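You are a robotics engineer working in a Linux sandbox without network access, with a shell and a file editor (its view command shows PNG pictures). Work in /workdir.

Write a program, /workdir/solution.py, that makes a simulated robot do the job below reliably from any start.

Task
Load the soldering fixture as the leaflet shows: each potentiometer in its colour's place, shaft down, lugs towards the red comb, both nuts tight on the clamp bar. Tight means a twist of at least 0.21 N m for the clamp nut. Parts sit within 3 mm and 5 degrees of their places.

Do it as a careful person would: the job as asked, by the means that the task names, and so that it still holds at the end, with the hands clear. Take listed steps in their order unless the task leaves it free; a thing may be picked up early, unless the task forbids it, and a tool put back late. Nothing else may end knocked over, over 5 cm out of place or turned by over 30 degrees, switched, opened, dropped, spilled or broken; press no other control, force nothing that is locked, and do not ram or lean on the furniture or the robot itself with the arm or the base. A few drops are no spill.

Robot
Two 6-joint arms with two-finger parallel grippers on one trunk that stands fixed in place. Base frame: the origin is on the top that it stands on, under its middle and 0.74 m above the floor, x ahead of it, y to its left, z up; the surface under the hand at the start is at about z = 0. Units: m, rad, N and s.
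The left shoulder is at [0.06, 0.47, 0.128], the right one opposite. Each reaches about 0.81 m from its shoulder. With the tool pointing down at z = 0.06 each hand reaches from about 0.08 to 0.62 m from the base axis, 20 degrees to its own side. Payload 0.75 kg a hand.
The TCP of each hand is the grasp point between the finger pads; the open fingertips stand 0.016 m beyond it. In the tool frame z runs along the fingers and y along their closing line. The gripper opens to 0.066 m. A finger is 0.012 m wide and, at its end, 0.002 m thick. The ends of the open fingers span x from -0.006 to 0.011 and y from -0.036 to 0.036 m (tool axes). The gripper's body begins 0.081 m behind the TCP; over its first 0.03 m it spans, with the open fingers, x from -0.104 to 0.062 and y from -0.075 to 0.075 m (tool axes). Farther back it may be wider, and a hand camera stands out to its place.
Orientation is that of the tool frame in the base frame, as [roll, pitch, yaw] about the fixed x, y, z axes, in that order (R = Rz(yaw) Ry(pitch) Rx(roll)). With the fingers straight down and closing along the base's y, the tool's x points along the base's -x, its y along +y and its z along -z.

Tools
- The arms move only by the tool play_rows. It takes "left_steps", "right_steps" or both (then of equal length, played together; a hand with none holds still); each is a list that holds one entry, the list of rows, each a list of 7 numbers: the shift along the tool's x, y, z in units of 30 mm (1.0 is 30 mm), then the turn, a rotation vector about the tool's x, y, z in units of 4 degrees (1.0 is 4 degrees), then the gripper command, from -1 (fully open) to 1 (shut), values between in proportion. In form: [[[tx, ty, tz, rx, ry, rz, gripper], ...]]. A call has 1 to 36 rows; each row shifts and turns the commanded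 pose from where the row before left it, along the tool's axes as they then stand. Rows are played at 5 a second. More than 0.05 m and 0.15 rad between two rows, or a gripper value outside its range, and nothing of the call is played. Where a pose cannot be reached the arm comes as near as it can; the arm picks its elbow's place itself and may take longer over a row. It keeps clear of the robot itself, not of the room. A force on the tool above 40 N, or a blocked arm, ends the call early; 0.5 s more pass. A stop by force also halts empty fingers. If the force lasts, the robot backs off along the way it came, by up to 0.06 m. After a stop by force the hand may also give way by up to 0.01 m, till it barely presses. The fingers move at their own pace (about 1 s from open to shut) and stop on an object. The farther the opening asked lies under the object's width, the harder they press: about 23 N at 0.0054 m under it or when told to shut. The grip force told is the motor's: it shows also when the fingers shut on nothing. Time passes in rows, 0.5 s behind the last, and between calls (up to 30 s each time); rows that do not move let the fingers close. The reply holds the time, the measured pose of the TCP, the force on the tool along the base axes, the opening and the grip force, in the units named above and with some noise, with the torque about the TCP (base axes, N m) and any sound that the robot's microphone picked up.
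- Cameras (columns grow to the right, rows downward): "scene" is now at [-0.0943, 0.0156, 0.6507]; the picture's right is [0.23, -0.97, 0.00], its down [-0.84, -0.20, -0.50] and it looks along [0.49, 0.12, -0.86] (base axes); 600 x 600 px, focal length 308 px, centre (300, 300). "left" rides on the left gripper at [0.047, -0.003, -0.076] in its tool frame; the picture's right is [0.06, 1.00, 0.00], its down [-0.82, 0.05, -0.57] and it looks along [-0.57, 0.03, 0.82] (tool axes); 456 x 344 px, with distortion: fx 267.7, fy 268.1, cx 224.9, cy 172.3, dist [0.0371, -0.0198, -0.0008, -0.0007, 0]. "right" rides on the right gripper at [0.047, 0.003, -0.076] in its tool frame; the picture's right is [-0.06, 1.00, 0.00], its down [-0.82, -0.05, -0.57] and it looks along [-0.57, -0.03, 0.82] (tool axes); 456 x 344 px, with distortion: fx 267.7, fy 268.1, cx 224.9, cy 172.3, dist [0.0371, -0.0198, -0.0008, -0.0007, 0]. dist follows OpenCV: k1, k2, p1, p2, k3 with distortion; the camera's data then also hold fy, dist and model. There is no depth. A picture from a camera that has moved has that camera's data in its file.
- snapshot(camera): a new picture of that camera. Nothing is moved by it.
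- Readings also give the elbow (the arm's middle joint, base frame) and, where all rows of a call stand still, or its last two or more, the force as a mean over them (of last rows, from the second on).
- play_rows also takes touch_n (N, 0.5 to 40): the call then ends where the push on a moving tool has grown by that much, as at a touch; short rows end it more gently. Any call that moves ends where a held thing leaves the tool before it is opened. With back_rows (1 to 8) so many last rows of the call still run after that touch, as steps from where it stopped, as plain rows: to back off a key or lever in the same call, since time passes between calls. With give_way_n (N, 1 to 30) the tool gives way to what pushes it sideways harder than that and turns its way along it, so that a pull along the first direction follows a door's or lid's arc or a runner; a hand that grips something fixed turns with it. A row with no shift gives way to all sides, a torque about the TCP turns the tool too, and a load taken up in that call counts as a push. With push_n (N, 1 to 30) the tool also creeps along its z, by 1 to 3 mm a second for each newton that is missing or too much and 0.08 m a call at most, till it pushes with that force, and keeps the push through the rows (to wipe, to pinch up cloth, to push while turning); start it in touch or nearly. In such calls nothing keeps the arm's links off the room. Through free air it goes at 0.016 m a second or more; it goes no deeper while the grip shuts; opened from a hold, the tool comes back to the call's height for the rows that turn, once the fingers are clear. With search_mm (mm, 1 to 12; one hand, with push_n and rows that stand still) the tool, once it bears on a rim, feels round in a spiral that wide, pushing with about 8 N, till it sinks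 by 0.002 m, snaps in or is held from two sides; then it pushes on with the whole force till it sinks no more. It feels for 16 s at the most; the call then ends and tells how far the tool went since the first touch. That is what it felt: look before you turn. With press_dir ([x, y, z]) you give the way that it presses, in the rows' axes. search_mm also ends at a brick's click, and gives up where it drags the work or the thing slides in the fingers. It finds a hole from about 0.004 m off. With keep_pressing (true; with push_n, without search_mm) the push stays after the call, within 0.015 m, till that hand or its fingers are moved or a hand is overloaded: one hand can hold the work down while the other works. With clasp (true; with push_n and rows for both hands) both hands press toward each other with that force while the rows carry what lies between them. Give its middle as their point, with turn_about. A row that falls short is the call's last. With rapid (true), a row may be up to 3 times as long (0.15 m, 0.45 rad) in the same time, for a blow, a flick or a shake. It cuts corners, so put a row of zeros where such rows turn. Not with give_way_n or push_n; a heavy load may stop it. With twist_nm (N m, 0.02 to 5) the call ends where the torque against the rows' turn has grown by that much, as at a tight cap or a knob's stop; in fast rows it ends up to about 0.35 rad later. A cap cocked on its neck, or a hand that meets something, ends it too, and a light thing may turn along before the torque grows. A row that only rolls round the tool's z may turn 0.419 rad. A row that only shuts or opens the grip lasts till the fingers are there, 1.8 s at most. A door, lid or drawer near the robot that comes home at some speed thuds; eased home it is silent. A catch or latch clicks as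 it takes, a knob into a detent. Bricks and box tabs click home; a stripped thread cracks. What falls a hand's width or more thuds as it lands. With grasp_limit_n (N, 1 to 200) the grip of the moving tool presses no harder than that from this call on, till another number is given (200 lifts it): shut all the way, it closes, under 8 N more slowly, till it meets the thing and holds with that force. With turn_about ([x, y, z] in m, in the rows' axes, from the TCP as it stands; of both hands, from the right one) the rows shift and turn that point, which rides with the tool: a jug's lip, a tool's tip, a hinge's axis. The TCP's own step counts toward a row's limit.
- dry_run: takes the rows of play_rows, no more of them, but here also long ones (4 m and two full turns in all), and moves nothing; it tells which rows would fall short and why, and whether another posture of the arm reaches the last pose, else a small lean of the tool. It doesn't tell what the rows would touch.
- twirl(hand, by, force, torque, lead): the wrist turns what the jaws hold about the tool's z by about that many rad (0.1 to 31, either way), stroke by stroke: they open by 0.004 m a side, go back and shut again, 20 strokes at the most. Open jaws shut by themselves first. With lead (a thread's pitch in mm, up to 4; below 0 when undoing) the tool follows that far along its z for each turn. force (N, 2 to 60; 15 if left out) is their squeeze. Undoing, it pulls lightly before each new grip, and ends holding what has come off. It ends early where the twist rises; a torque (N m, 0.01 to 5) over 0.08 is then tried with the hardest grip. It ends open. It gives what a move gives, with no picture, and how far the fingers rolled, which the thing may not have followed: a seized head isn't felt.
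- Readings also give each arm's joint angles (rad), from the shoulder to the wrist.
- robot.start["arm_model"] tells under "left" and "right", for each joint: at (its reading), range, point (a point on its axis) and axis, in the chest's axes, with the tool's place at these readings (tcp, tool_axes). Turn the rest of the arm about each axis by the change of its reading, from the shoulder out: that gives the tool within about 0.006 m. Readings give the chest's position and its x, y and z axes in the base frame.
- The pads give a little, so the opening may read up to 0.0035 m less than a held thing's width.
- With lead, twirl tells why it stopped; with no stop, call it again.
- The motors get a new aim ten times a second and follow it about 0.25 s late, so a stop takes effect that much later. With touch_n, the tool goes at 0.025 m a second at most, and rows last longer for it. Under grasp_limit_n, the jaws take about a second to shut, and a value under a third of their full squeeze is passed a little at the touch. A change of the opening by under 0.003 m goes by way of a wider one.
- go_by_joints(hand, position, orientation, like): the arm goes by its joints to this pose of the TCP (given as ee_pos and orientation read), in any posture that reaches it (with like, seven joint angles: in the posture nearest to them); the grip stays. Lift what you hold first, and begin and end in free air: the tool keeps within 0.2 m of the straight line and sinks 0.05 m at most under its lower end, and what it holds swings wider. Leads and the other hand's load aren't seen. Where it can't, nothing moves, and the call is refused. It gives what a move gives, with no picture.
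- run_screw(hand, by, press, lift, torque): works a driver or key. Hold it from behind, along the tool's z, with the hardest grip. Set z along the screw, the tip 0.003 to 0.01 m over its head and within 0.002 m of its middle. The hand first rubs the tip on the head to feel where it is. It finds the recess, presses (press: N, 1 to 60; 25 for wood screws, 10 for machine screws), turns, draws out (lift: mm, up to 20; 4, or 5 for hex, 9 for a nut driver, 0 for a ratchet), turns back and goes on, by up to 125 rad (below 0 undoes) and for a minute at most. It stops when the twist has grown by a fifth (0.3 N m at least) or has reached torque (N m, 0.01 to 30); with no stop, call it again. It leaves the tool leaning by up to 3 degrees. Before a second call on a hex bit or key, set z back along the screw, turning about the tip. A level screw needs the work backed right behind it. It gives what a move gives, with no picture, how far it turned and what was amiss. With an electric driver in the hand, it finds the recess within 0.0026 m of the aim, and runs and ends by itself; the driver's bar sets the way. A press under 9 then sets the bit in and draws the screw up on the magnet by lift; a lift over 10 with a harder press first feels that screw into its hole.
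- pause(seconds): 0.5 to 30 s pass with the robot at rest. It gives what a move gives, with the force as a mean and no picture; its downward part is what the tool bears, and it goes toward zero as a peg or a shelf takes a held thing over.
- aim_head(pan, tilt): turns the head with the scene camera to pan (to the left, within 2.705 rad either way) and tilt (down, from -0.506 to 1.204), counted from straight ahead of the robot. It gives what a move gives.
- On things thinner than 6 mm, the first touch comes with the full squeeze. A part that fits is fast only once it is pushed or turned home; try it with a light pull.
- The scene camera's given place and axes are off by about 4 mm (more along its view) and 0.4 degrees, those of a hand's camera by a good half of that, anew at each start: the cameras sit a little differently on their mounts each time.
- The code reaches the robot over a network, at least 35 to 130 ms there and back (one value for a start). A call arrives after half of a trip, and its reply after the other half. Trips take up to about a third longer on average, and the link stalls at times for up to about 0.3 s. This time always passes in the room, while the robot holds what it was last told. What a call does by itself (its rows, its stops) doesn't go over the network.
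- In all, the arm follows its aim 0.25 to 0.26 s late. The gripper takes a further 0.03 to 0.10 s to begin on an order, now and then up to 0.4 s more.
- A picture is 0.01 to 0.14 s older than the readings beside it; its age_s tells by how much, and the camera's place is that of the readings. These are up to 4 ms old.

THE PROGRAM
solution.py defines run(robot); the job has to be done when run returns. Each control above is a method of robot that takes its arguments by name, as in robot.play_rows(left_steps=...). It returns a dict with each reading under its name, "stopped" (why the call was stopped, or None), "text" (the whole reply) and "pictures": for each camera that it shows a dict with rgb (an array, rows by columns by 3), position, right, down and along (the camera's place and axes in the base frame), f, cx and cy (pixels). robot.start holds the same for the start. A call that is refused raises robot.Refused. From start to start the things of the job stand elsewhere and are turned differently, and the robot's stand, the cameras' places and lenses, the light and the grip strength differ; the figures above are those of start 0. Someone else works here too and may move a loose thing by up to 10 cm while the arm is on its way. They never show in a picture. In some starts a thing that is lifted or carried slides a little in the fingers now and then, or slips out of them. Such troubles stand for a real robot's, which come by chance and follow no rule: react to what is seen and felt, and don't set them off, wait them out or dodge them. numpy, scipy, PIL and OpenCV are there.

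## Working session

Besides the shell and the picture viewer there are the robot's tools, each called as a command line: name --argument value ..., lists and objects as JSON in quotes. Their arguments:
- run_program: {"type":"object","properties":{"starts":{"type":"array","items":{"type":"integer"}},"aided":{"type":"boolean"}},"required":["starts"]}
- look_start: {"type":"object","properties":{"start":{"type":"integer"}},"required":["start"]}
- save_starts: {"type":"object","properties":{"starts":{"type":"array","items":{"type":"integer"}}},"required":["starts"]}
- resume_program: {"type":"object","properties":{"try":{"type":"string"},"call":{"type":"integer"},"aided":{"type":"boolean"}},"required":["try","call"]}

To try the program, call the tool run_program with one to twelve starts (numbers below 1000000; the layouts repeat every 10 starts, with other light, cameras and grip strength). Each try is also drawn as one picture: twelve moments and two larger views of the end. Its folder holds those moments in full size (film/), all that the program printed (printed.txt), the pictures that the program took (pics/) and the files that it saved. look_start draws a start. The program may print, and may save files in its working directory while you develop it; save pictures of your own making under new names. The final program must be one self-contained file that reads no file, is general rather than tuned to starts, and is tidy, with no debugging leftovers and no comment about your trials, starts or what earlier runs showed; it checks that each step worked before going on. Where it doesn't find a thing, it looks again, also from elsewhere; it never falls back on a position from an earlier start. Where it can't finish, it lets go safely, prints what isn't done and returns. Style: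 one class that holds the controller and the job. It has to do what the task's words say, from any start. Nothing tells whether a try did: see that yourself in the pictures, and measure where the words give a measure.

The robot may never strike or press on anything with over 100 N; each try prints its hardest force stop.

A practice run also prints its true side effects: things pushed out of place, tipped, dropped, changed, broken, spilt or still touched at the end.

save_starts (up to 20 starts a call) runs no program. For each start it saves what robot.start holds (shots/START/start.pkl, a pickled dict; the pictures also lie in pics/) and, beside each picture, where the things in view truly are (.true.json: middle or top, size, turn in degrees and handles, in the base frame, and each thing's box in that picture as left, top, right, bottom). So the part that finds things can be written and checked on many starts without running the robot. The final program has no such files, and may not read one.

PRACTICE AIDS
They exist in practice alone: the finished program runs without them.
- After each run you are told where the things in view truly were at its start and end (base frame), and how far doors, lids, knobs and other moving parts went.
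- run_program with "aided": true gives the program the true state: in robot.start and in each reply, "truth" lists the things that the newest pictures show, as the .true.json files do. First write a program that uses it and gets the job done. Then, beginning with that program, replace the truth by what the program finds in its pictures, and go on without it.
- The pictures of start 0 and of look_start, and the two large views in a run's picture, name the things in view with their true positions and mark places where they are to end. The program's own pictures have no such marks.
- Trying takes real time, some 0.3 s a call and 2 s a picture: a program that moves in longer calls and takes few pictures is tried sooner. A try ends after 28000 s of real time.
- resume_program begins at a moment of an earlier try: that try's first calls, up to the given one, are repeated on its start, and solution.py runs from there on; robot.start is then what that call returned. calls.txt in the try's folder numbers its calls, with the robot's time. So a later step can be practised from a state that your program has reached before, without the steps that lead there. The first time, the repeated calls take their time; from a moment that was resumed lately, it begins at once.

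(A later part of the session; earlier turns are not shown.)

```bash
cd /workdir; cat src/10_shapes.py; cat src/30_motion.py
```

```text
def box(x, y, z, bevel=0.0):
    """Corner points of a box given by its three spans, its edges rounded by `bevel`."""
    corners = np.array([(a, b, c) for a in x for b in y for c in z], float)
    if not bevel:
        return corners
    outward = np.sign(corners - corners.mean(axis=0))
    arcs = unit(np.array([(a, b, c) for a in (0, 1) for b in (0, 1) for c in (0, 1)][1:], float))
    return (corners[:, None] + bevel * outward[:, None] * (arcs - 1)).reshape(-1, 3)


def cylinder(x, y, z, diameter):
    angles = np.arange(24) * np.pi / 12
    return np.array([(x + diameter / 2 * np.cos(a), y + diameter / 2 * np.sin(a), h) for a in angles for h in z])


def disc(x, y, z, diameter):
    return cylinder(x, y, (z - 0.01, z + 0.01), diameter)


def bulk(boxes, spacing=4):
    """A body for clearance checks: its boxes (given as low and high corner in mm) and points along their edges."""
    boxes = np.array(boxes, float)
    cloud = [np.roll((value, a, b), axis) for low, high in boxes for axis in range(3)
             for value in np.linspace(low[axis], high[axis], int((high - low)[axis] / spacing) + 2)
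             for a in (low[axis - 2], high[axis - 2]) for b in (low[axis - 1], high[axis - 1])]
    return SimpleNamespace(boxes=boxes * MM, cloud=np.unique(cloud, axis=0) * MM)


def shape(solids, marks=(), unseen=(), above=-np.inf, spacing=4):
    """A part's bulk with samples of its edges. Solids and marks are (points in mm, tone) and convex."""
    samples, tones, owners = [], [], []
    for index, (points, tone) in enumerate([*solids, *marks]):
        hull = ConvexHull(points)
        normals = hull.equations[:, :3]
        for face, (corners, neighbours) in enumerate(zip(hull.simplices, hull.neighbors)):
            for opposite, other in enumerate(neighbours):
                a, b = points[np.delete(corners, opposite)] * MM
                if other > face and normals[face] @ normals[other] < 0.9999 and max(a[2], b[2]) > above:
                    count = int(np.ceil(np.linalg.norm(b - a) / MM))
                    samples += [(a + (b - a) * (k + 0.5) / count, (b - a) / count, normals[face], normals[other])
                                for k in range(count)]
                    tones += [tone] * count
                    owners += [index if index < len(solids) else -1] * count
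    model = bulk([(p.min(axis=0), p.max(axis=0)) for p in [points for points, _ in solids] + list(unseen)], spacing)
    model.at, model.along, model.face_a, model.face_b = np.array(samples).transpose(1, 0, 2)
    model.tone, model.owner, model.rank = np.array(tones), np.array(owners), np.arange(len(tones)) * 0.618034 % 1
    return model


def part_shapes():
    posts = [x + s * 8.8 for x in PLACES_X for s in ENDS]
    shapes = {
        "plate": shape([(box((-160, 160), (-87.5, 36.5), (0, PLATE_TOP)), "dark")],
                       unseen=[cylinder(s * STUD_X, 0, (PLATE_TOP, STUD_TOP), 6) for s in ENDS]
                       + [cylinder(s * PIN_X, PIN_Y, (PLATE_TOP, PIN_TOP), 6) for s in ENDS]
                       + [box((-182, 182), (-37.5, -13.5), (0, 6))]),
        "nest": shape([], [(disc(x, 0, NEST_TOP, 7.2), "dark") for x in PLACES_X[:-1]]
                      + [(disc(s * STUD_X, 0, NEST_TOP, 6.4), "dark") for s in ENDS]
                      + [(box((x - 1.5, x + 1.5), (-13.5, -9.5), (NEST_TOP, 25)), "dark") for x in posts],
                      unseen=[box((-153, 153), (-14, 14), (0, NEST_TOP))]),
        "comb": shape([(box((-133, 133), (-7, 7), (0, 22)), "red")]
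                      + [(box((x - 12.5, x + 12.5), (-7, 7), (20, 28), 1), "red") for x in PLACES_X[1:] - 15.5],
                      [(disc(s * PIN_X, 0, 22, 6.6), "dark") for s in ENDS], spacing=6),
        "clamp": shape([(box((-153, 153), (-7, 7), (0, CLAMP_TOP)), "orange")],
                       [(disc(s * STUD_X, 0, CLAMP_TOP, 6.7), "dark") for s in ENDS]),
        "nut": shape([(cylinder(0, 0, (3.5, 15), 29.4), "dark")], [(disc(0, 0, 15, 6.4), "dark")],
                     unseen=[cylinder(0, 0, (0, 3.5), 16)]),
        "rack": shape([(box((-52, 52), (-100, 100), (0, 24)), "wood")]),
        "leaflet": shape([(box((-213, 213), (0, 3), (0, 302)), "pale")], spacing=12),
    }
    for colour in COLOURS:
        shapes[colour] = shape([(box((-8, 8), (-8, 8), (SHAFT, POT_TOP), 1.5), colour)],
                               [(disc(0, 0, POT_TOP, 10), "not " + colour)],
                               unseen=[cylinder(0, 0, (0, SHAFT), 6), box((-6.5, 6.5), (-20, -8), (20, 21.5))])
    for s in ENDS:
        corners = [(2.6 + x * (5.2 + 0.2 * up), s * y, 16 - up)
                   for x in ENDS for up in (0, 36) for y in (0.04 * up, 0.5 + 0.44 * up)]
        shapes[f"finger{s}"] = shape([(np.array(corners), "dark")], above=0)
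    return shapes


@lru_cache
def gripper_bulk(opening):
    """The fingers, rails, camera, bracket and wrist in the tool frame, for an opening in mm."""
    steps = (0, 4, 9, 14, 21, 30, 41, 54, 70, 97)
    fingers = [np.sort([(-2.8 - 0.2 * up, s * opening / 2, 16 - up),
                        (8 + 0.2 * up, s * (opening / 2 + min(1.5 + 0.43 * up, 34)), 16 - start)], axis=0)
               for s in ENDS for start, up in zip(steps, steps[1:])]
    return bulk(fingers + [((-32, -75, -108), (32, 75, -79)), ((25, -28, -115), (65, 28, -62)),
                           ((-106, -32, -170), (0, 32, -79)), ((-45, -45, -240), (45, 45, -105))], 400)


@lru_cache
def grasps(kind):
    """Ways to hold a part: the tool's pose in the part's frame, the point pinched, the width there, and a cost."""
    leans = (0, 10, -10, 20, -20, 30, -30, 40, -40)
    ways, holds = product((0, 180), leans), [(11 if kind == "clamp" else 13, 9, 0)]
    if kind == "nut":
        ways, holds = product(range(0, 360, 30), leans), [(12, 9, 0)]
    if kind in COLOURS:
        ways = [*product(range(0, 360, 90), (*range(-170, 190, 10), -45, 45)), *product(range(45, 360, 90), leans)]
        holds = [(27.5, 11.5, 0), (28, 14, 1), (24, 14, 1.2)]
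    found = []
    for (heading, lean), (height, depth, cost) in product(ways, holds):
        pinch = tool_down((0, 0, height * MM), heading * DEG, lean * DEG)
        pose = pinch @ shift(0 if kind == "nut" else -2.6 * MM, 0, -depth * MM)
        cornerwise = kind in COLOURS and heading % 90 > 0
        if kind in COLOURS and heading % 180 != 90:
            if apply(pose, box((-2.8, 8), (0, 0), (-20, 16)) * MM)[:, 2].min() < 22.5 * MM:
                continue
            cost += 0.7 + 4 * cornerwise
        found.append(SimpleNamespace(pose=pose, pinch=pinch, cornerwise=cornerwise, cost=cost))
    return found


def pot_rests():
    """The turns in which a potentiometer stays on a level surface; in the last it barely does."""
    return [spin(y=s * np.pi / 2) for s in ENDS] + [spin(x=tilt * DEG) for tilt in (0, 50, -90, 180, 130)]


def pot_surface():
    """Points on a potentiometer with their normals, areas and looks: body, disc, lug board, shaft or lug."""
    grid = np.arange(-7, 8, 2)
    patches = []
    for s, a, b in product(ENDS, grid, grid):
        patches.append(((a, b, 26 + 6 * s), (0, 0, s), 4, 0 if np.hypot(a, b) > 4 + s else 2 - s))
        if abs(b) < 6:
            patches += [((8 * s, a, 26 + b), (s, 0, 0), 4, 0), ((a, 8 * s, 26 + b), (0, s, 0), 4, 0)]
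    for s, x, y in product(ENDS, (-5, -2.5, 0, 2.5, 5), (-9.1, -10.7, -12.5, -14.5, -16.3, -19.5)):
        on_board = y > -13 and (x % 5 or y != -10.7)
        if on_board or x % 5 == 0:
            patches.append(((x, y, 20.7 + 0.7 * s), (0, 0, s), 5, 2 if on_board else 4))
    for angle, z in product(np.arange(8) * np.pi / 4, range(1, SHAFT, 2)):
        patches.append(((3 * np.cos(angle), 3 * np.sin(angle), z), (np.cos(angle), np.sin(angle), 0), 4.7, 3))
    points, normals, areas, looks = map(np.array, zip(*patches))
    return SimpleNamespace(points=points * MM - BODY, normals=normals, areas=areas * MM ** 2, looks=looks)


def tone_of(rgb, tone):
    """A value that is about one higher on a surface of this tone than beside it."""
    red, green, blue = rgb[..., 0], rgb[..., 1], rgb[..., 2]
    if tone.startswith("not "):
        return -tone_of(rgb, tone[4:])
    if tone == "blue":
        return 2 * (blue - red) / (blue + red + 20)
    if tone == "green":
        return 3.5 * (2 * green - red - blue) / (2 * green + red + blue + 40)
    if tone == "red":
        return 2 * (red - green) / (red + green + 20)
    if tone == "orange":
        return 1.8 * (red - blue) / (red + blue + 20)
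    if tone == "wood":
        return 3 * (red - blue) / (red + blue + 20)
    if tone == "pale":
        return np.log(red + 8)
    return -1.6 * np.log((red + green + blue) / 3 + 8)


def crossings(starts, ends, boxes):
    """Where each line, counted from 0 at its start to 1 at its end, enters each box."""
    step = (ends - starts)[:, None]
    step = np.where(np.abs(step) < 1e-9, 1e-9, step)
    low, high = (boxes[:, 0] - starts) / step, (boxes[:, 1] - starts) / step
    enter, leave = np.minimum(low, high).max(axis=2), np.maximum(low, high).min(axis=2)
    return np.where((enter < leave) & (leave > 0), enter, np.inf)


def least_distance(points, boxes):
    """Between points and boxes that are given along matching axes; below zero inside."""
    outside = np.maximum(boxes[..., 0, :] - points, points - boxes[..., 1, :])
    deepest = outside.max(axis=-1)
    return np.where(deepest > 0, np.linalg.norm(np.maximum(outside, 0), axis=-1), deepest)


def merged(bodies):
    """Many (pose, bulk) as one cloud and one list of boxes, for `distance`."""
    return SimpleNamespace(cloud=np.vstack([apply(pose, body.cloud) for pose, body in bodies]),
                           to_local=np.array([inverse(pose)[:3] for pose, body in bodies for _ in body.boxes]),
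                           boxes=np.vstack([body.boxes for _, body in bodies]))


def distance(pose, body, others, limit=0.03):
    """The gap between a bulk at a pose and merged bodies, up to a limit."""
    low, high = body.boxes[:, 0].min(axis=0), body.boxes[:, 1].max(axis=0)
    points = apply(inverse(pose), others.cloud)
    points = points[np.all((points > low - limit) & (points < high + limit), axis=1)]
    centre = others.to_local @ pose @ np.r_[(low + high) / 2, 1]
    near = least_distance(centre, others.boxes) < np.linalg.norm(high - low) / 2 + limit
    relative = others.to_local[near] @ pose
    own = body.cloud @ relative[:, :, :3].transpose(0, 2, 1) + relative[:, None, :, 3]
    return min(least_distance(points[:, None], body.boxes).min(initial=limit),
               least_distance(own, others.boxes[near, None]).min(initial=limit))

    # ------------------------------------------------------------------ moving

    def note(self, reply):
        """Takes in a reply's readings; the fine TCP position sharpens the coarsely rounded angles."""
        for hand, arm in self.arms.items():
            q = arm.signs * np.array(reply[hand + "_joint angles"])[arm.joints]
            read, tcp, twists = self.read_pose(reply, hand), self.links(hand, q)[-1], self.joint_twists(hand, q)
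            rows = np.vstack([12 * (twists[:3] + np.cross(twists[3:].T, tcp[:3, 3]).T), twists[3:], np.eye(6)])
            misses = np.r_[12 * (read - tcp)[:3, 3], turn_of(read @ inverse(tcp)), np.zeros(6)]
            arm.q = q + np.linalg.lstsq(rows, misses, rcond=None)[0]
            arm.opening, arm.push = reply[hand + "_opening"], reply[hand + "_wrist_force"][2]
            arm.twist = reply[hand + "_wrist_torque"][2]
        return reply

    def play(self, hand, aims):
        """Commands these joint angles, one set a row; a row that would be too long is split."""
        arm = self.arms[hand]
        rows, ends = [], []
        for aim in aims:
            start = ends[-1] if ends else arm.aim
            step = inverse(self.links(hand, start)[-1]) @ self.links(hand, aim)[-1]
            parts = int(max(np.linalg.norm(step[:3, 3]) / 0.046, np.linalg.norm(turn_of(step)) / 0.14)) + 1
            if np.array_equal(aim[:5], start[:5]):
                parts = int(abs(aim[5] - start[5]) / 0.4) + 1
            for part in range(1, parts + 1):
                before = ends[-1] if ends else arm.aim
                ends.append(start + (aim - start) * part / parts)
                step = inverse(self.links(hand, before)[-1]) @ self.links(hand, ends[-1])[-1]
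                rows.append(np.r_[step[:3, 3] / 0.03, turn_of(step) / (4 * DEG), arm.grip].round(9).tolist())
        for first in range(0, len(rows), 36):
            reply = self.note(self.robot.play_rows(**{hand + "_steps": [rows[first:first + 36]]}))
            arm.aim = ends[first:first + 36][-1]
            if reply["stopped"] or "out of reach" in reply["text"]:
                self.guess_aim(hand)
                raise RuntimeError(f"the {hand} arm stopped: {reply['stopped'] or 'out of reach'}")

    def guess_aim(self, hand):
        """Notes that the arm's aim is known only roughly, as after a stop."""
        arm = self.arms[hand]
        arm.aim = arm.q - (self.lag(hand, arm.q, True) + self.lag(hand, arm.q, False)) / 2
        arm.aim_known = False

    def regain_aim(self, hand):
        """Gives the arm an aim that is known exactly, about where it is; for free air."""
        arm = self.arms[hand]
        self.guess_aim(hand)
        pose = self.links(hand, arm.aim)[-1]
        readings = np.zeros(7)
        readings[arm.joints] = arm.signs * arm.aim
        self.note(self.robot.go_by_joints(hand=hand, position=pose[:3, 3].tolist(), like=readings.tolist(),
                                          orientation=Rotation.from_matrix(pose[:3, :3]).as_euler("xyz").tolist()))
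        arm.aim_known = True

    def lag(self, hand, q, rising):
        """How far each joint comes to rest off its aim, by the way that it came; the shoulder's grows with its load."""
        _, shoulder, elbow, _, wrist, tcp = self.links(hand, np.r_[0, q[1:]])
        lever = np.dot((0.3, 0.45, 0.25), [link[0, 3] - shoulder[0, 3] for link in (elbow, wrist, tcp)])
        sag = np.eye(6)[1] * max(lever, 0.08)
        weight = np.array([0, 0.008, 0.014, 0, 0, 0]) * (self.load_of(hand) == "nest")
        return self.arms[hand].learnt + weight + np.where(rising, self.RISING_LAG + 0.015 * sag, self.FALLING_LAG + 0.108 * sag)

    def slack(self, hand):
        """How far each joint's aim has to go before the joint turns back."""
        return self.lag(hand, self.arms[hand].q, False) - self.lag(hand, self.arms[hand].q, True)

    def glide(self, hand, path, touching=False):
        """Drives the joints along a path of one set of angles a row, and learns their lag unless they may touch."""
        arm = self.arms[hand]
        q, aim, rising, slack = arm.q, arm.aim, arm.rising, self.slack(hand)
        aims, moved = [], np.zeros(6, bool)
        for goal in path:
            moving = np.abs(goal - q) > np.where((goal > q) == rising, 1e-4, 0.05 * slack)
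            turning = moving & ((goal > q) != rising)
            rising = rising ^ turning
            if turning.any():
                aim = np.where(turning, q - self.lag(hand, q, rising), aim)
                aims.append(aim)
            q = np.where(moving, goal, q)
            aim = np.where(moving, q - self.lag(hand, q, rising), aim)
            aims.append(aim)
            moved |= moving
        arm.rising = rising
        self.play(hand, aims)
        if not touching and arm.push < self.TOUCH:
            surprise = moved * (arm.q - arm.aim - self.lag(hand, arm.q, rising))
            arm.learnt = arm.learnt + 0.5 * np.clip(surprise, -0.02, 0.02)

    def line(self, hand, pose, pace=0.012, touching=False):
        """Moves the tool straight to a pose nearby."""
        start = self.tool(hand)
        step, turn = (pose - start)[:3, 3], turn_of(inverse(start) @ pose)
        rows = max(np.linalg.norm(step), 0.15 * np.linalg.norm(turn)) / pace
        path = [self.joints_for(hand, shift(*share * step) @ start @ frame(turn=share * turn)) for share in ramp(rows)]
        if any(q is None for q in path):
            raise RuntimeError(f"the {hand} hand cannot reach along a line")
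        self.glide(hand, path, touching)

    def lift(self, hand, height):
        """Raises the arm's aim straight up, wherever it lies, as far as the arm reaches."""
        start = self.links(hand, self.arms[hand].aim)[-1]
        aims = [self.solve(hand, shift(z=share * height) @ start) for share in ramp(height / 0.01)]
        self.play(hand, [aim for aim in aims if aim is not None])

    def roll(self, hand, angle):
        """Rolls the wrist briskly to this angle of its joint."""
        arm = self.arms[hand]
        arm.rising = np.r_[arm.rising[:5], angle > arm.aim[5]]
        self.play(hand, [np.r_[arm.aim[:5], angle]])

    def grip(self, hand, opening):
        """Opens the fingers so far, or shuts them for an opening of zero."""
        arm = self.arms[hand]
        arm.grip = 1 - 2 * opening / FULL_OPENING
        self.play(hand, [arm.aim])

    def rates(self, hand, key):
        """How each joint moves a frame that rides on the tool, in that frame's axes."""
        to_key = inverse(self.tool(hand) @ key) @ self.footing(hand)
        return adjoint(to_key) @ self.joint_twists(hand, self.arms[hand].q + self.value(hand)[:6])

    def correction(self, hand, key, goal, tolerance):
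        """Joint steps that bring a frame on the tool to a goal. A joint stays if moving it would blur more than
        it mends, as after a turn back."""
        arm, slack, scale = self.arms[hand], self.slack(hand), in_units(tolerance)
        rows = self.rates(hand, key) / scale[:, None]
        wanted = twist_of(inverse(self.tool(hand) @ key) @ goal) / scale
        options = []
        for used in map(np.array, product((False, True), repeat=6)):
            step = np.zeros(6)
            step[used] = np.linalg.lstsq(rows[:, used], wanted, rcond=None)[0]
            blur = used * np.where((step > 0) == arm.rising, 8e-4, 1.2e-3 + 0.06 * slack)
            options.append((np.sum((wanted - rows @ step) ** 2) + np.sum((rows * blur) ** 2) + used.any(), step))
        return min(options, key=lambda option: option[0])[1]

    def settle(self, hand, key, goal, tolerance):
        """Nudges the joints till a frame on the tool is about at a goal."""
        for _ in range(4):
            step = self.correction(hand, key, goal, tolerance)
            if not step.any() or self.arms[hand].push > 2 * self.TOUCH:
                break
            self.glide(hand, [self.arms[hand].q + step])
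```

```bash
cd /workdir; cat src/35_plan.py src/40_look.py
```

```text
    # ------------------------------------------------------------------ keeping clear

    def reach(self, hand, pose):
        """Joint angles for this tool pose, or None if there are none that work well."""
        q = self.joints_for(hand, pose)
        return q if q is not None and np.all((self.POSTURES[:, 0] < q) & (q < self.POSTURES[:, 1])) else None

    def radius(self, hand, pose):
        return np.linalg.norm((pose[:3, 3] - self.arms[hand].shoulder)[:2])

    def whim(self):
        """A random cost that grows with the setbacks at one step, so that another way gets tried."""
        return self.random.random() * min(self.setbacks, 4)

    def load_of(self, hand):
        return next((name for name, thing in self.things.items() if thing.hand == hand), None)

    def room(self, hand, skip=()):
        """What this arm must not meet: the walls alone, and everything."""
        bench = self.pose("plate") if "plate" in self.things else shift(z=-2)
        walls = [(bench, self.WALLS_BULK)]
        return merged(walls), merged(walls + [(bench, self.CLUTTER_BULK)] + self.bodies([hand, self.load_of(hand), *skip]))

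    def gaps(self, hand, q, room, opening, load=None):
        """How clear the arm's links and the hand with its load are of the room, and how high the hand is."""
        upper_arm, forearm, gripper = self.arm_bodies(hand, q, opening)
        carried = [gripper] + ([(gripper[0] @ self.local_pose(load), self.shapes[self.things[load].kind])] if load else [])
        foot = (*self.arms[hand].shoulder[:2], 0.029)
        shy = np.linalg.norm(apply(gripper[0], self.KEEP_OFF[:, :3]) - foot, axis=1) - self.KEEP_OFF[:, 3]
        return np.array([min(distance(*upper_arm, room[0]), distance(*forearm, room[1]), *shy),
                         min(distance(*body, room[1]) for body in carried),
                         min(apply(pose, body.cloud)[:, 2].min() for pose, body in carried)])

    def rows_between(self, hand, start, goal):
        """How many rows a move by the joints takes."""
        step = inverse(self.links(hand, start)[-1]) @ self.links(hand, goal)[-1]
        return max(np.linalg.norm(step[:3, 3]) / 0.04, np.linalg.norm(turn_of(step)) / 0.125, np.abs(goal - start).max() / 0.135)

    def waypoints(self, hand, start, goal):
        """Places to pass through: above both ends, farther in and out, and in the open between them."""
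        found = []
        for q, out, up in product((start, goal), (0, 0.05, 0.12, -0.06, -0.14), (0.025, 0.07, 0.15)):
            found.append(self.reach(hand, shift(out * np.cos(q[0]), out * np.sin(q[0]), up) @ self.tool(hand, q)))
        for share, radius, height in product((0, 0.5, 1), (0.3, 0.42), (0.15, 0.27)):
            base = start[0] + share * (goal[0] - start[0])
            place = (*self.arms[hand].shoulder[:2] + radius * np.array([np.cos(base), np.sin(base)]), height)
            if (q := self.reach(hand, tool_down(place, base))) is not None:
                found += [np.r_[q[:5], roll] for roll in {0: [start[5]], 1: [goal[5]]}.get(share, [start[5], goal[5]])]
        farthest = max(LIFTING_REACH, self.radius(hand, self.tool(hand, goal)) + MM) if self.load_of(hand) == "nest" else np.inf
        return [q for q in found if q is not None and self.radius(hand, self.tool(hand, q)) < farthest]

    def route(self, hand, goal, opening, margin):
        """The quickest chain of joint moves to a goal that keeps a margin (less near its ends), or None."""
        start, room, load = self.arms[hand].q, self.room(hand), self.load_of(hand)
        ends = [(self.tool(hand, q)[:3, 3], self.gaps(hand, q, room, opening, load)) for q in (start, goal)]

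        def clear(q):
            place = self.tool(hand, q)[:3, 3]
            need = np.min([gaps - MM + 12 * margin * np.linalg.norm(place - end) * np.array([0.3, 1, 3]) for end, gaps in ends]
                          + [(margin, margin, 0.036 + margin)], axis=0)
            return np.all(self.gaps(hand, q, room, opening, load) >= need)

        def passable(a, b):
            count = int(self.rows_between(hand, a, b) * 2.5) + 3
            shares = sorted((np.arange(count) + 0.5) / count, key=lambda share: share * count * 0.618 % 1)
            return all(clear(a + (b - a) * share) for share in [0.03, 0.97, *shares])

        if passable(start, goal):
            return [start, goal]
        nodes = [start, goal, *filter(clear, self.waypoints(hand, start, goal))]
        costs = np.array([[self.rows_between(hand, a, b) + 3 for b in nodes] for a in nodes])
        costs[0, 1], passed = np.inf, set()
        while (before := dijkstra(costs, indices=0, return_predecessors=True)[1])[1] >= 0:
            chain = [1]
            while chain[0]:
                chain.insert(0, before[chain[0]])
            for edge in set(zip(chain, chain[1:])) - passed:
                if not passable(nodes[edge[0]], nodes[edge[1]]):
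                    costs[edge] = costs[edge[::-1]] = np.inf
                    break
                passed.add(edge)
            else:
                return [nodes[index] for index in chain]
        return None

    def travel(self, hand, pose, opening=None):
        """Brings the tool to a pose by a clear way; an empty hand may change its opening meanwhile."""
        arm = self.arms[hand]
        if not arm.aim_known:
            self.regain_aim(hand)
        goal = self.joints_for(hand, pose)
        widest = max(arm.opening, opening or 0)
        chains = (self.route(hand, goal, widest, margin) for margin in (0.018, 0.009, 0.004) if goal is not None)
        if not (chain := next(filter(None, chains), None)):
            raise RuntimeError(f"the {hand} arm has no clear way")
        if opening:
            arm.grip = 1 - 2 * opening / FULL_OPENING
        care = 1.6 if self.load_of(hand) == "nest" else 1
        self.glide(hand, [a + (b - a) * share for a, b in zip(chain, chain[1:])
                          for share in ramp(max(care * self.rows_between(hand, a, b), 1.1))])
        if opening and abs(arm.opening - opening) > 1.5 * MM:
            self.grip(hand, opening)

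    def park(self, hand):
        """Takes an arm to its side, out of the other's way and the head's view."""
        pose = tool_down((0.33, 0.42 * SIDE[hand], 0.28), 0)
        if np.abs(twist_of(inverse(self.tool(hand)) @ pose) / in_units([40, 40, 40, 20, 20, 20])).max() > 1:
            self.travel(hand, pose)

    def park_both(self):
        for hand in ("right", "left"):
            self.park(hand)

    # ------------------------------------------------------------------ looking

    def view(self, camera):
        return self.make_view(camera, self.robot.snapshot(camera=camera)["pictures"][camera])

    def look(self, views, name=None):
        """Fits everything known to these pictures, with a wider search for one thing."""
        names = [each for each, thing in self.things.items()
                 if thing.kind != "leaflet" and (thing.examined or thing.kind not in COLOURS)]
        large = [each for each in self.named("plate", "rack", *BARS) if each != name and not self.things[each].hand]
        match = self.fit(views, names, large, [name] if name else [])
        if name in match and self.things[name].kind in COLOURS and self.best_twin(name, self.pot_judge(views, name))[1] > 0.25:
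            match[name] = 0
        return match

    def face(self, hand, point, span, headings=range(0, 360, 30), leans=(0, 15, -15, 30, -30, 45), skip=(), anew=False):
        """Brings a hand's camera to see a point from a distance, in the open part of its picture; `anew`: from another side."""
        mount, options, room = self.mount(hand), [], self.room(hand)
        sight = mount[:3, 3] + span * np.array([-np.sin(17 * DEG), 0, np.cos(17 * DEG)])
        side = unit((self.tool(hand) @ mount)[:3, 3] - point)
        for heading, lean, farther in product(headings, leans, (0, 0.035, 0.08)):
            pose = tool_down(point, heading * DEG, lean * DEG) @ shift(*-sight * (1 + farther / span))
            if (q := self.reach(hand, pose)) is not None:
                change = np.arccos(min(side @ unit((pose @ mount)[:3, 3] - point), 1))
                cost = self.rows_between(hand, self.arms[hand].q, q) + abs(lean - leans[0]) / 2 + farther / 0.003
                options.append((cost + 2 * anew * max(32 - change / DEG, 0) + 5 * self.whim(), q, pose))
        for _, q, pose in sorted(options, key=lambda option: option[0]):
            if np.all(self.gaps(hand, q, room, FULL_OPENING) > (0.012, 0.02, 0.05)) and not self.hidden(
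                    (pose @ mount)[:3, 3], np.array([point]), [hand, *skip])[0]:
                return self.travel(hand, pose, FULL_OPENING)
        raise RuntimeError(f"the {hand} camera has no clear view")

    def calibrate(self, hand):
        """Looks at the bench in several postures, so that the arm's errors become known."""
        plate = self.pose("plate")
        if hand == "left":
            plans = [((-170, -25), 0.3, 0, 0), ((-160, -25), 0.22, -90, 15), ((-160, -25), 0.19, 60, -15), ((150, -25), 0.2, -60, 20)]
        else:
            plans = [((230, -50), 0.3, 60, 0), ((170, -30), 0.22, 90, 20), ((270, -60), 0.2, 0, -10), ((250, -90), 0.2, 160, 0)]
        self.park(self.other(hand))
        good = 0
        for place, span, heading, lean in plans:
            self.face(hand, apply(plate, np.array([*place, 30]) * MM), span, [heading + turn for turn in (0, 30, -30, 60, -60)],
                      [lean + more for more in (0, 15, -15, 30)], self.named(*COLOURS, "nut"))
            view = self.view(hand)
            large = self.named("plate", "rack", *BARS)
            good += max(self.fit([view], large + self.named("nut"), large).values(), default=0) > 0.7
        if good < 2:
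            raise RuntimeError(f"the {hand} camera's pictures do not fit the bench")

    def survey(self):
        """Looks over the bench from the head: notes the parts that are new or have moved, forgets those gone."""
        view = self.view("scene")
        match = self.look([view])
        for kind in BARS:
            if kind not in self.things or not self.things[kind].seated:
                self.find_block(view, kind)
        for name in self.named("nut"):
            if not self.things[name].seated and match.get(name, 0) < 0.7:
                self.forget(name)
        step = self.open_step()
        if step and step.kind == "nut" and not step.part:
            self.start_nut(self.new_name("nut"), step)
            if self.fit([view], [step.part]).get(step.part, 0) < 0.7:
                self.drop_nut(step)
        self.spot_pots(view)
        self.spot_nuts(view)

    def seek(self, kind):
        """Looks for a missing part from the head, then with the hands' cameras all over the bench."""
        self.park_both()
        self.survey()
        for x, y in ((0, -40), (-170, 60), (-300, 0), (-170, -150), (0, -200), (40, 110), (200, -180), (220, 60), (350, -100)):
            if self.loose(kind):
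                return
            hand = "left" if x < 100 else "right"
            self.park(self.other(hand))
            try:
                self.face(hand, apply(self.pose("plate"), (x * MM, y * MM, 0.02)), 0.27, skip=list(self.things))
            except RuntimeError as trouble:
                print("trouble:", trouble)
                continue
            view = self.view(hand)
            self.look([view])
            if kind in BARS:
                self.find_block(view, kind)
            self.spot_pots(view)
            self.spot_nuts(view)
        if not self.loose(kind):
            raise RuntimeError(f"no loose {kind} part is in sight")

    def examine(self, name):
        """Finds how a potentiometer stands, from two sides close by."""
        centre = apply(self.pose(name), BODY)
        hand = "left" if np.linalg.norm((centre - self.arms["left"].shoulder)[:2]) < 0.62 else "right"
        self.park(self.other(hand))
        self.things[name].examined, views = False, []
        while name in self.things and len(views) < 2:
            for view in views:
                self.keep(view)
            self.face(hand, centre, 0.145, skip=self.named(*COLOURS), anew=bool(views))
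            views.append(self.view(hand))
            self.look(views[-1:])
            self.spot_pots(views[-1])
        if name not in self.things or not self.identify(views, name):
            if name in self.things:
                self.forget(name)
            raise RuntimeError("a potentiometer was not where it had been seen")
```

```bash
cd /workdir; cat src/20_class.py
```

```text
class FixtureLoader:
    """The controller of both arms and the job."""

    MATCH = 0.55  # the share of an outline that must fit
    TOUCH = 6  # N of upward force that friction alone does not give
    STROKE, TORQUE = 5.0, 0.29  # rad of one stroke on a nut; N m at the wrist, friction included, that make it tight
    ARM_SPREAD = np.r_[np.array([0.7, 0.7, 1.0, 3, 3, 3]) * DEG, [7 * MM] * 3, [0.4 * DEG] * 3]
    PLAY_SPREAD = np.r_[[0.6 * MM] * 3, [0.15 * DEG] * 3]
    MOUNT_SPREAD = np.r_[[2.5 * MM] * 3, [0.25 * DEG] * 3]
    SCENE_SPREAD = np.r_[4 * MM, 4 * MM, 7 * MM, [0.45 * DEG] * 3]

    UPPER_ARM_BULK = bulk([((-15, -60, -30), (30, 60, 310)), ((0, -55, 270), (95, 55, 330))], 400)
    FOREARM_BULK = bulk([((-35, -45, -20), (35, 45, 330))], 60)
    TRUNK_BULK = bulk([((-55, -55, 0), (55, 55, 25)), ((-55, -36, 0), (36, 36, 115)),
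                       ((-105, -30, 90), (-10, 30, 270)), ((-170, -30, 270), (-70, 30, 480))], 30)
    BASE_BULK = bulk([((-105, -48, 0), (105, 48, 20)), ((-48, -105, 0), (48, 105, 20)), ((-80, -80, 0), (80, 80, 20)),
                      ((-195, -60, 0), (72, 60, 80)), ((-50, -75, 0), (50, 75, 150))], 15)
    UNKNOWN_POT_BULK = bulk([((-17, -17, 0), (17, 17, 34))])
    WALLS_BULK = bulk([((-900, -900, 0), (-460, 900, 900)), ((-900, 375, 0), (900, 900, 900))], 2000)
    CLUTTER_BULK = bulk([((-460, 215, 0), (-335, 375, 50)), ((-345, 300, 0), (-225, 375, 50)), ((240, 305, 0), (350, 375, 50)),
                         ((335, 215, 0), (580, 375, 50)), ((450, -130, 0), (900, 140, 14)), ((461, -120, 0), (900, 130, 45)),
                         ((580, 195, 0), (900, 375, 70)), ((580, 230, 0), (900, 375, 270))], 15)

    # Points in the tool frame, and how far the robot itself keeps each from the foot of its arm.
    KEEP_OFF = np.array([(0, 40, -41, 136), (0, -40, -41, 136), (-15, 0, -122, 180), (0, 0, 0, 121)]) * MM

    RISING_LAG = np.array([-2.5, 0, -3.5, -2, -3, -1.5]) * 1e-3
    FALLING_LAG = np.array([2.5, 4, 10.5, 3, 5.5, 3]) * 1e-3
    POSTURES = np.array([(-2.2, 2.2), (-1.2, 1.12), (0.55, 2.95), (-2.0, 2.0), (0.3, 2.08), (-2.92, 2.92)])

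    def __init__(self, robot):
        self.robot = robot
        self.shapes = part_shapes()
        self.random = np.random.default_rng(0)
        self.state, self.covariance, self.slots = np.zeros(0), np.zeros((0, 0)), {}
        self.things, self.count = {}, 0
        self.surface = pot_surface()
        self.arms = {hand: self.new_arm(hand) for hand in SIDE}
        self.set_slot("scene", self.SCENE_SPREAD)
        self.todo, self.uncalibrated = self.steps(), ["right", "left"]
        self.tried, self.setbacks = [], 0

    # ------------------------------------------------------------------ kinematics

    def new_arm(self, hand):
        start = self.robot.start
        model = start["arm_model"][hand]
        signs = np.array([-SIDE[hand], 1, 1, -SIDE[hand], 1, -SIDE[hand]])
        joints = [0, 1, 3, 4, 5, 6]
        self.set_slot(hand, self.ARM_SPREAD)
        self.set_slot(hand + " play", self.PLAY_SPREAD)
        self.set_slot(hand + " mount", self.MOUNT_SPREAD)
        q = signs * np.array(start[hand + "_joint angles"])[joints]
        return SimpleNamespace(
            shoulder=np.add(model["point"][1], start["chest position"]), signs=signs, joints=joints,
            q=q, seen_q=q, aim=q, aim_known=False, rising=np.ones(6, bool), learnt=np.zeros(6),
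            grip=-1.0, opening=start[hand + "_opening"], push=0.0, twist=0.0,
            mount=inverse(self.read_pose(start, hand)) @ self.picture_pose(start["pictures"][hand]))

    @staticmethod
    def read_pose(reply, hand):
        return frame(reply[hand + "_ee_pos"], Rotation.from_euler("xyz", reply[hand + "_orientation"]).as_rotvec())

    def links(self, hand, q):
        """Frames at the base, shoulder, elbow, forearm, wrist and TCP for these joint angles."""
        base = frame(self.arms[hand].shoulder, (0, 0, q[0]))
        shoulder = base @ spin(y=q[1])
        elbow = shoulder @ frame((ELBOW_OFFSET, 0, UPPER_ARM), (0, q[2], 0))
        forearm = elbow @ spin(z=q[3])
        wrist = forearm @ frame((0, 0, FOREARM), (0, q[4], 0))
        return base, shoulder, elbow, forearm, wrist, wrist @ frame((0, 0, WRIST_TO_TCP), (0, 0, q[5]))

    def joint_twists(self, hand, q):
        links = self.links(hand, q)
        axes = np.array([link[:3, axis] for link, axis in zip(links, (2, 1, 1, 2, 1, 2))])
        return np.vstack([np.cross([link[:3, 3] for link in links], axes).T, axes.T])

    def solve(self, hand, pose):
        """Joint angles (elbow up, wrist unflipped) that read as this pose, or None out of reach."""
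        x, y, z = apply(pose, (0, 0, -WRIST_TO_TCP)) - self.arms[hand].shoulder
        upper, bend = np.hypot(UPPER_ARM, ELBOW_OFFSET), np.arctan2(ELBOW_OFFSET, UPPER_ARM)
        cosine = (x * x + y * y + z * z - upper ** 2 - FOREARM ** 2) / (2 * upper * FOREARM)
        if abs(cosine) > 1:
            return None
        fold = np.arccos(cosine)
        base = np.arctan2(y, x)
        shoulder = np.arctan2(np.hypot(x, y), z) - np.arctan2(FOREARM * np.sin(fold), upper + FOREARM * cosine) - bend
        wrist = inverse(spin(z=base) @ spin(y=shoulder + fold + bend)) @ pose
        return np.array([base, shoulder, fold + bend, np.arctan2(wrist[1, 2], wrist[0, 2]),
                         np.arccos(np.clip(wrist[2, 2], -1, 1)), np.arctan2(wrist[2, 1], -wrist[2, 0])])

    def footing(self, hand):
        """How the arm stands off the frame that the pictures are measured in."""
        return frame(self.value(hand)[6:9], self.value(hand)[9:])

    def tool(self, hand, q=None):
        """Where the tool truly is at these readings, as far as is known."""
        error, play = self.value(hand), self.value(hand + " play")
        read = self.links(hand, (self.arms[hand].q if q is None else q) + error[:6])[-1]
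        return self.footing(hand) @ read @ frame(play[:3], play[3:])

    def joints_for(self, hand, pose):
        """The readings at which the tool truly has this pose, or None."""
        error, play = self.value(hand), self.value(hand + " play")
        q = self.solve(hand, inverse(self.footing(hand)) @ pose @ inverse(frame(play[:3], play[3:])))
        return None if q is None else q - error[:6]

    # ------------------------------------------------------------------ what is known

    def value(self, name):
        return self.state[self.slots[name]]

    def set_slot(self, name, spread):
        """Gives the state a fresh, independent block of unknowns."""
        if name not in self.slots:
            self.slots[name] = slice(len(self.state), len(self.state) + len(spread))
            self.state = np.pad(self.state, (0, len(spread)))
            self.covariance = np.pad(self.covariance, (0, len(spread)))
        self.state[self.slots[name]] = 0
        self.covariance[self.slots[name]] = self.covariance[:, self.slots[name]] = 0
        self.loosen(name, spread)

    def loosen(self, name, spread, about=None):
        """Adds uncertainty; for a thing it may be given in the axes of a frame that rides on it."""
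        root = np.diag(spread) if about is None else adjoint(about) * spread
        self.covariance[self.slots[name], self.slots[name]] += root @ root.T

    def put(self, name, kind, pose, spread, hand=None):
        """Notes a thing at a pose, in the room or in a hand's tool frame; spread is in mm and degrees."""
        self.things[name] = SimpleNamespace(kind=kind, anchor=pose, hand=hand, examined=bool(hand), seated=False)
        self.set_slot(name, in_units(spread))

    def forget(self, name):
        gone = self.slots.pop(name)
        keep = np.delete(np.arange(len(self.state)), gone)
        self.state, self.covariance = self.state[keep], self.covariance[np.ix_(keep, keep)]
        self.slots = {key: slot if slot.start < gone.start else slice(slot.start - 6, slot.stop - 6)
                      for key, slot in self.slots.items()}
        del self.things[name]

    def named(self, *kinds):
        return [name for name, thing in self.things.items() if thing.kind in kinds]

    def local_pose(self, name):
        return self.things[name].anchor @ frame(self.value(name)[:3], self.value(name)[3:])

    def pose(self, name):
        hand = self.things[name].hand
        return self.tool(hand) @ self.local_pose(name) if hand else self.local_pose(name)

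    def tool_twists(self, hand):
        """How each unknown moves the tool."""
        twists = np.zeros((6, len(self.state)))
        twists[:, self.slots[hand]] = np.hstack([self.joint_twists(hand, self.arms[hand].q + self.value(hand)[:6]),
                                                 np.eye(6)])
        twists[:, self.slots[hand + " play"]] = adjoint(self.tool(hand))
        return twists

    def thing_twists(self, name):
        hand = self.things[name].hand
        twists = self.tool_twists(hand) if hand else np.zeros((6, len(self.state)))
        twists[:, self.slots[name]] = adjoint(self.pose(name))
        return twists

    # ------------------------------------------------------------------ cameras

    @staticmethod
    def picture_pose(picture):
        axes = np.column_stack([picture["right"], picture["down"], picture["along"]])
        return frame(picture["position"], Rotation.from_matrix(axes).as_rotvec())

    def make_view(self, camera, picture):
        rgb = cv2.GaussianBlur(picture["rgb"].astype(np.float32), (0, 0), 0.5)
        sample = rgb[::4, ::4].reshape(-1, 3)
        grey = np.median(sample[(sample.min(axis=1) > 0.65 * sample.max(axis=1)) & (sample[:, 1] >= np.median(sample))], axis=0)
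        view = SimpleNamespace(
            camera=camera, slot="scene" if camera == "scene" else None,
            rgb=rgb * (140 / grey), noise=0.6 if camera == "scene" else 0.3,
            bias=(0.6, 0.6, 0.6) if camera == "scene" else (0.12, 0.12, 0.25),
            given=self.picture_pose(picture), focal=np.array([picture["f"], picture.get("fy", picture["f"])]),
            centre=np.array([picture["cx"], picture["cy"]]), lens=np.array(picture.get("dist", np.zeros(5)), float))
        for hand, arm in self.arms.items():
            kept = np.exp(-np.abs(arm.q - arm.seen_q) @ [2, 2, 2, 1, 1, 1])
            slot = self.slots[hand + " play"]
            self.state[slot] *= kept
            self.covariance[slot] *= kept
            self.covariance[:, slot] *= kept
            self.loosen(hand + " play", self.PLAY_SPREAD * np.sqrt(1 - kept ** 2))
            arm.seen_q = arm.q
        return view

    def keep(self, view):
        """Lets a hand's picture stay in use after the arm has moved on."""
        view.given, view.slot = self.eye(view), "kept"
        self.set_slot("kept", in_units([1.2, 1.2, 1.2, 0.25, 0.25, 0.25]))

    def eye(self, view):
        """The camera's true pose."""
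        if view.slot:
            return view.given @ frame(self.value(view.slot)[:3], self.value(view.slot)[3:])
        return self.tool(view.camera) @ self.mount(view.camera)

    def mount(self, hand):
        error = self.value(hand + " mount")
        return self.arms[hand].mount @ frame(error[:3], error[3:])

    def eye_twists(self, view):
        twists = np.zeros((6, len(self.state))) if view.slot else self.tool_twists(view.camera)
        twists[:, self.slots[view.slot or view.camera + " mount"]] = adjoint(self.eye(view))
        return twists

    @staticmethod
    def pixels(view, points):
        """Pixels of points in the camera's frame."""
        flat = np.clip(points[..., :2] / np.maximum(points[..., 2:], 1e-4), -1.5, 1.5)
        x, y = flat[..., 0], flat[..., 1]
        k1, k2, p1, p2, _ = view.lens
        r2 = x * x + y * y
        radial = 1 + k1 * r2 + k2 * r2 * r2
        bent = np.stack([x * radial + 2 * p1 * x * y + p2 * (r2 + 2 * x * x),
                         y * radial + 2 * p2 * x * y + p1 * (r2 + 2 * y * y)], axis=-1)
        return bent * view.focal + view.centre

    def on_level(self, view, pixels, height):
        """Where the rays through these pixels meet a level plane."""
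        flat = cv2.undistortPoints(((np.reshape(pixels, (-1, 1, 2)) - view.centre) / view.focal), np.eye(3), view.lens)
        eye = self.eye(view)
        rays = np.pad(flat[:, 0], ((0, 0), (0, 1)), constant_values=1) @ eye[:3, :3].T
        return eye[:3, 3] + rays * ((height - eye[2, 3]) / np.minimum(rays[:, 2:], -1e-3))

    def free_pixels(self, view, margin=3):
        """The part of a picture that the camera's own fingers leave free."""
        free = np.ones(view.rgb.shape[:2], np.uint8)
        if view.camera in SIDE:
            to_camera = inverse(self.mount(view.camera))
            for s in (-1, 1):
                corners = np.array([(16.5, 20, -28), (8, 0, 16), (-2.8, 0, 16), (-15, 2, -40)]) * MM
                corners[:, 1] = s * (corners[:, 1] + self.arms[view.camera].opening / 2)
                outer, near, far, inner = self.pixels(view, apply(to_camera, corners))
                knuckle = near + (outer - near) * 46 / max(outer[1] - near[1], 1)
                outline = [near, far, far + 4 * (inner - far), (228 + s * 500, 700), knuckle + (s * 500, -15), knuckle]
                cv2.fillPoly(free, [np.int32(outline)], 0)
        return cv2.erode(free, np.ones((2 * margin + 1,) * 2, np.uint8), borderValue=0)

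    def arm_bodies(self, hand, q=None, opening=None):
        """(pose, bulk) of an arm's upper arm, forearm and gripper."""
        q = self.arms[hand].q if q is None else q
        _, shoulder, elbow, *_ = self.footing(hand) @ self.links(hand, q + self.value(hand)[:6])
        opening = self.arms[hand].opening if opening is None else opening
        return [(shoulder, self.UPPER_ARM_BULK), (elbow, self.FOREARM_BULK),
                (self.tool(hand, q), gripper_bulk(round(opening / MM)))]

    def bodies(self, skip):
        """(pose, bulk) of all that is known but the arms and things named in `skip`."""
        found = [(self.pose(name), self.UNKNOWN_POT_BULK if thing.kind in COLOURS and not thing.examined
                  else self.shapes[thing.kind]) for name, thing in self.things.items() if name not in skip]
        found += [(np.eye(4), self.TRUNK_BULK)] + [(self.footing(side) @ shift(*arm.shoulder[:2]), self.BASE_BULK)
                                                   for side, arm in self.arms.items()]
        return found + [body for hand in SIDE if hand not in skip for body in self.arm_bodies(hand)]

    def hidden(self, origin, points, skip):
        """Which of these points in the room lie behind a known thing or an arm."""
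        covered = np.zeros(len(points), bool)
        for pose, body in self.bodies(skip):
            to_local = inverse(pose)
            boxes = body.boxes + np.array([[0.6], [-0.6]]) * MM
            covered |= crossings(apply(to_local, origin), apply(to_local, points), boxes).min(axis=1) < 0.999
        return covered

    def uncovered(self, view, skip=()):
        """The pixels that no arm or known thing covers, but for those in `skip`."""
        free, to_camera = self.free_pixels(view), inverse(self.eye(view))
        for pose, body in self.bodies([view.camera, *skip]):
            for corners in body.boxes:
                points = apply(to_camera @ pose, box(*corners.T))
                if points[:, 2].min() < 0.01 < points[:, 2].max():
                    points = apply(to_camera @ pose, bulk([corners / MM], 15).cloud)
                if len(points := points[points[:, 2] > 0.01]):
                    cv2.fillConvexPoly(free, cv2.convexHull(np.int32(self.pixels(view, points).round())), 0)
        return free

    # ------------------------------------------------------------------ matching outlines

    def outline(self, view, name):
        """The visible outline of a thing: pixels, outward normals and how the unknowns move them."""
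        thing = self.things[name]
        model, eye = self.shapes[thing.kind], self.eye(view)
        relative = inverse(eye) @ self.pose(name)
        origin = inverse(relative)[:3, 3]
        sight = model.at - origin
        index = np.flatnonzero(np.sum(sight * model.face_a, 1) * np.sum(sight * model.face_b, 1) < 0)
        points = apply(relative, model.at[index])
        pixel = self.pixels(view, points)
        along = self.pixels(view, apply(relative, model.at[index] + model.along[index])) - pixel
        outward = unit(np.cross(sight[index], model.along[index]))
        outward *= np.sign(np.sum(outward * (model.face_a + model.face_b)[index], 1))[:, None]
        outward *= np.linalg.norm(sight[index], axis=1)[:, None] / view.focal[0]
        beside = model.at[index] + 1.5 * outward
        free = self.free_pixels(view) if not thing.kind.startswith("finger") else np.pad(
            np.ones(np.subtract(view.rgb.shape[:2], 8)), 4)
        column, row = np.clip(pixel.round(), 0, np.subtract(free.shape[::-1], 1)).astype(int).T
        keep = (points[:, 2] > 0.02) & (free[row, column] > 0) & (model.rank[index] < np.linalg.norm(along, axis=1) / 2)
        behind = crossings(origin, model.at[index] + 0.4 * outward, model.boxes + np.array([[0.05], [-0.05]]) * MM)
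        behind[model.owner[index, None] == np.arange(len(model.boxes))] = np.inf
        keep &= behind.min(axis=1) > np.where(model.owner[index] < 0, 0.98, 2)
        keep[keep] = ~self.hidden(eye[:3, 3], apply(self.pose(name), beside[keep]), [view.camera, name])
        index, points, pixel = index[keep], points[keep], pixel[keep]
        normal = unit(along[keep][:, ::-1] * (1, -1))
        normal *= np.sign(np.sum(normal * (self.pixels(view, apply(relative, beside[keep])) - pixel), 1))[:, None]
        pull = np.column_stack([normal, -np.sum(normal * points[:, :2], 1) / points[:, 2]]) * view.focal[0] / points[:, 2:]
        return SimpleNamespace(name=name, view=view, pixel=pixel, normal=normal, tone=model.tone[index],
                               crosswise=np.abs(unit(model.along[index])[:, 0]) < 0.5,
                               rough=np.hypot(1, KNURL * (thing.kind == "nut") * view.focal[0] / points[:, 2]),
                               rows=np.hstack([pull, np.cross(points, pull)]),
                               twists=adjoint(inverse(eye)) @ (self.thing_twists(name) - self.eye_twists(view)))

    def scan(self, edge, reach):
        """Reads the picture across each outline point: offsets, how well a sharp edge fits there, and its steepness."""
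        offsets = np.arange(-reach - 5, reach + 5.1, 0.5)
        grid = edge.pixel[:, None] + offsets[:, None] * edge.normal[:, None]
        sideways = 0.7 * edge.normal[:, None, ::-1] * (1, -1)
        rgb = sum(cv2.remap(edge.view.rgb, np.float32(grid + k * sideways), None, cv2.INTER_LINEAR,
                            borderMode=cv2.BORDER_REPLICATE) for k in (-1, 0, 1)) / 3
        light = (rgb / 140) ** GAMMA
        fits = np.zeros((len(grid), len(offsets) - 18))
        for tone in set(edge.tone):
            level = tone_of(rgb[edge.tone == tone], tone)
            step, slope = level[:, 6:-12] - level[:, 12:-6], level[:, :-18] - level[:, 18:]
            fits[edge.tone == tone] = step - np.maximum(slope - step, 0) * 0.6
        if not self.things[edge.name].kind.startswith("finger"):
            fits *= cv2.remap(self.free_pixels(edge.view, 2), np.float32(grid[:, 9:-9]), None, cv2.INTER_NEAREST)
        return offsets[9:-9], fits, np.linalg.norm(light[:, 10:-8] - light[:, 8:-10], axis=2)

    def find_edges(self, edge, limit):
        """Sets each outline point's distance to the edge that it most likely is, and the trust in that."""
        spread = np.sqrt(np.sum(edge.rows @ (edge.twists @ self.covariance @ edge.twists.T) * edge.rows, 1))
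        spread = np.maximum(np.minimum(spread, limit), edge.rough)
        offsets, fits, steep = self.scan(edge, int(2.5 * spread.max() + 1))
        peak = np.zeros(steep.shape, bool)
        peak[:, 1:-1] = (steep[:, 1:-1] >= steep[:, :-2]) & (steep[:, 1:-1] > steep[:, 2:])
        fits = cv2.dilate(fits, np.ones((1, 5)))
        score = peak * np.clip(fits, 0, 0.8) * np.exp(-0.25 * (offsets / spread[:, None]) ** 2)
        rows, best = np.arange(len(score)), np.clip(score.argmax(axis=1), 1, len(offsets) - 2)
        before, at, after = (steep[rows, best + k] for k in (-1, 0, 1))
        edge.gap = offsets[best] + 0.25 * np.clip((before - after) / np.minimum(before - 2 * at + after, -1e-6), -1, 1)
        edge.trust = peak[rows, best] * np.clip(fits[rows, best] * 4 - 0.6, 0, 1)
        edge.spread = spread

    def search(self, edges):
        """Moves the state to the best of many draws from its uncertainty, for outlines that may be far off."""
        values, vectors = np.linalg.eigh(self.covariance)
        root = vectors * np.sqrt(np.maximum(values, 0))
        moves = [edge.rows @ edge.twists @ root for edge in edges]
        _, sizes, basis = np.linalg.svd(np.vstack(moves), full_matrices=False)
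        basis = basis[sizes > 0.7 * np.sqrt(sum(map(len, moves)))]
        if not len(basis):
            return
        moves = [move @ basis.T for move in moves]
        scans = [self.scan(edge, int(min(3.5 * np.linalg.norm(move, axis=1).max() + 3, 70))) for edge, move in zip(edges, moves)]
        draws, width = self.random.normal(size=(1500, len(basis))) * 1.2, 1.0
        for _ in range(7):
            score = -0.004 * np.sum(draws ** 2, axis=1)
            for move, (offsets, fits, _) in zip(moves, scans):
                blur = max(0.6 * width * np.sqrt(np.mean(np.sum(move ** 2, 1))), 1)
                thin = slice(None, None, len(move) // 120 + 1)
                field = cv2.GaussianBlur(np.clip(fits[thin], 0, 0.7), (int(3 * blur) * 2 + 1, 1), blur) * max(blur / 3, 1)
                place = np.clip((draws @ move[thin].T - offsets[0]) * 2, 0, len(offsets) - 1).round().astype(int)
                score += field[np.arange(len(field)), place].mean(axis=1) * len(move) / sum(map(len, moves))
            best = draws[np.argsort(-score)[:30]]
            width *= 0.55
            draws = np.vstack([best, np.repeat(best, 25, axis=0) + self.random.normal(size=(750, len(basis))) * width * 0.6])
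        self.state = self.state + root @ (best[0] @ basis)

    def outlines(self, views, names):
        found = [self.outline(view, name) for view in views for name in names if self.in_sight(view, name)]
        return [edge for edge in found if len(edge.pixel) >= 10]

    def in_sight(self, view, name):
        if view.camera == "scene" and self.things[name].kind in COLOURS:
            return False
        points = apply(inverse(self.eye(view)) @ self.pose(name), self.shapes[self.things[name].kind].at[::7])
        pixels = self.pixels(view, points[points[:, 2] > 0.02])
        return np.any(np.all((pixels > 0) & (pixels < view.rgb.shape[1::-1]), axis=1))

    def refine(self, views, names, prior):
        """One robust Kalman update from the outlines; returns the new covariance and each thing's matching share."""
        spread = self.covariance
        edges, posterior = [], spread
        for limit in (4, 3, 1.5, 1):
            edges = self.outlines(views, names)
            for edge in edges:
                self.find_edges(edge, limit)
            origin = self.state.copy()
            for cut in (2.5, 1.6, 1.0, 1.0):
                information, pull = np.zeros_like(spread), np.zeros(len(prior))
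                for edge in edges:
                    edge.miss = edge.gap - edge.rows @ (edge.twists @ (self.state - origin))
                    weight = edge.trust * np.clip(1 - (edge.miss / (cut * (edge.spread + 0.3))) ** 2, 0, 1) ** 2
                    weight /= edge.view.noise ** 2 * (1 + len(weight) / 80)
                    bias = np.column_stack([edge.normal, np.ones(len(weight))]) * edge.view.bias
                    weighted = edge.rows.T * weight
                    weighted -= weighted @ bias @ np.linalg.solve(np.eye(3) + bias.T * weight @ bias, bias.T * weight)
                    information += edge.twists.T @ (weighted @ edge.rows) @ edge.twists
                    pull += edge.twists.T @ (weighted @ (edge.gap + edge.rows @ (edge.twists @ (origin - prior))))
                posterior = np.linalg.solve(np.eye(len(prior)) + spread @ information, spread)
                self.state = prior + posterior @ pull
        self.edges = edges
        return (posterior + posterior.T) / 2, {name: self.share([edge for edge in edges if edge.name == name])
                                               for name in dict.fromkeys(edge.name for edge in edges)}

    def share(self, edges):
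        """The share of one thing's outline that matches; a bar's long edges do not make up for its ends."""
        hits = np.concatenate([(edge.trust > 0.2) & (np.abs(edge.miss) < edge.rough) for edge in edges])
        ends = hits[np.concatenate([edge.crosswise for edge in edges])]
        return min(hits.mean(), ends.mean() + 0.25 if self.things[edges[0].name].kind in BARS and len(ends) > 12 else 1)

    def fit(self, views, names, *searches):
        """Refines the state from these pictures, after a wide search for each group of things in `searches`.

        Returns the matching share of each thing in sight. Things that match badly leave the state as it is.
        """
        prior = self.state.copy()
        for group in searches:
            if edges := self.outlines(views, group):
                self.search(edges)
        covariance, match = self.refine(views, names, prior)
        good = [name for name in match if match[name] >= self.MATCH]
        if not good:
            self.state, covariance = prior, self.covariance
        elif len(good) < len(match):
            covariance, again = self.refine(views, good, prior)
            match.update(again)
        self.covariance = covariance
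        return match

    def fit_fingers(self, view):
        """Finds how the hand's camera sits, from the open fingers."""
        names = [f"finger{s}" for s in (-1, 1)]
        for name, s in zip(names, (-1, 1)):
            self.put(name, name, shift(y=s * self.arms[view.camera].opening / 2), [0.1, 0.1, 0.1, 0.2, 0.2, 0.2], view.camera)
        match = self.fit([view], names, names)
        for name in names:
            self.forget(name)
        return min(match.values(), default=0)
```

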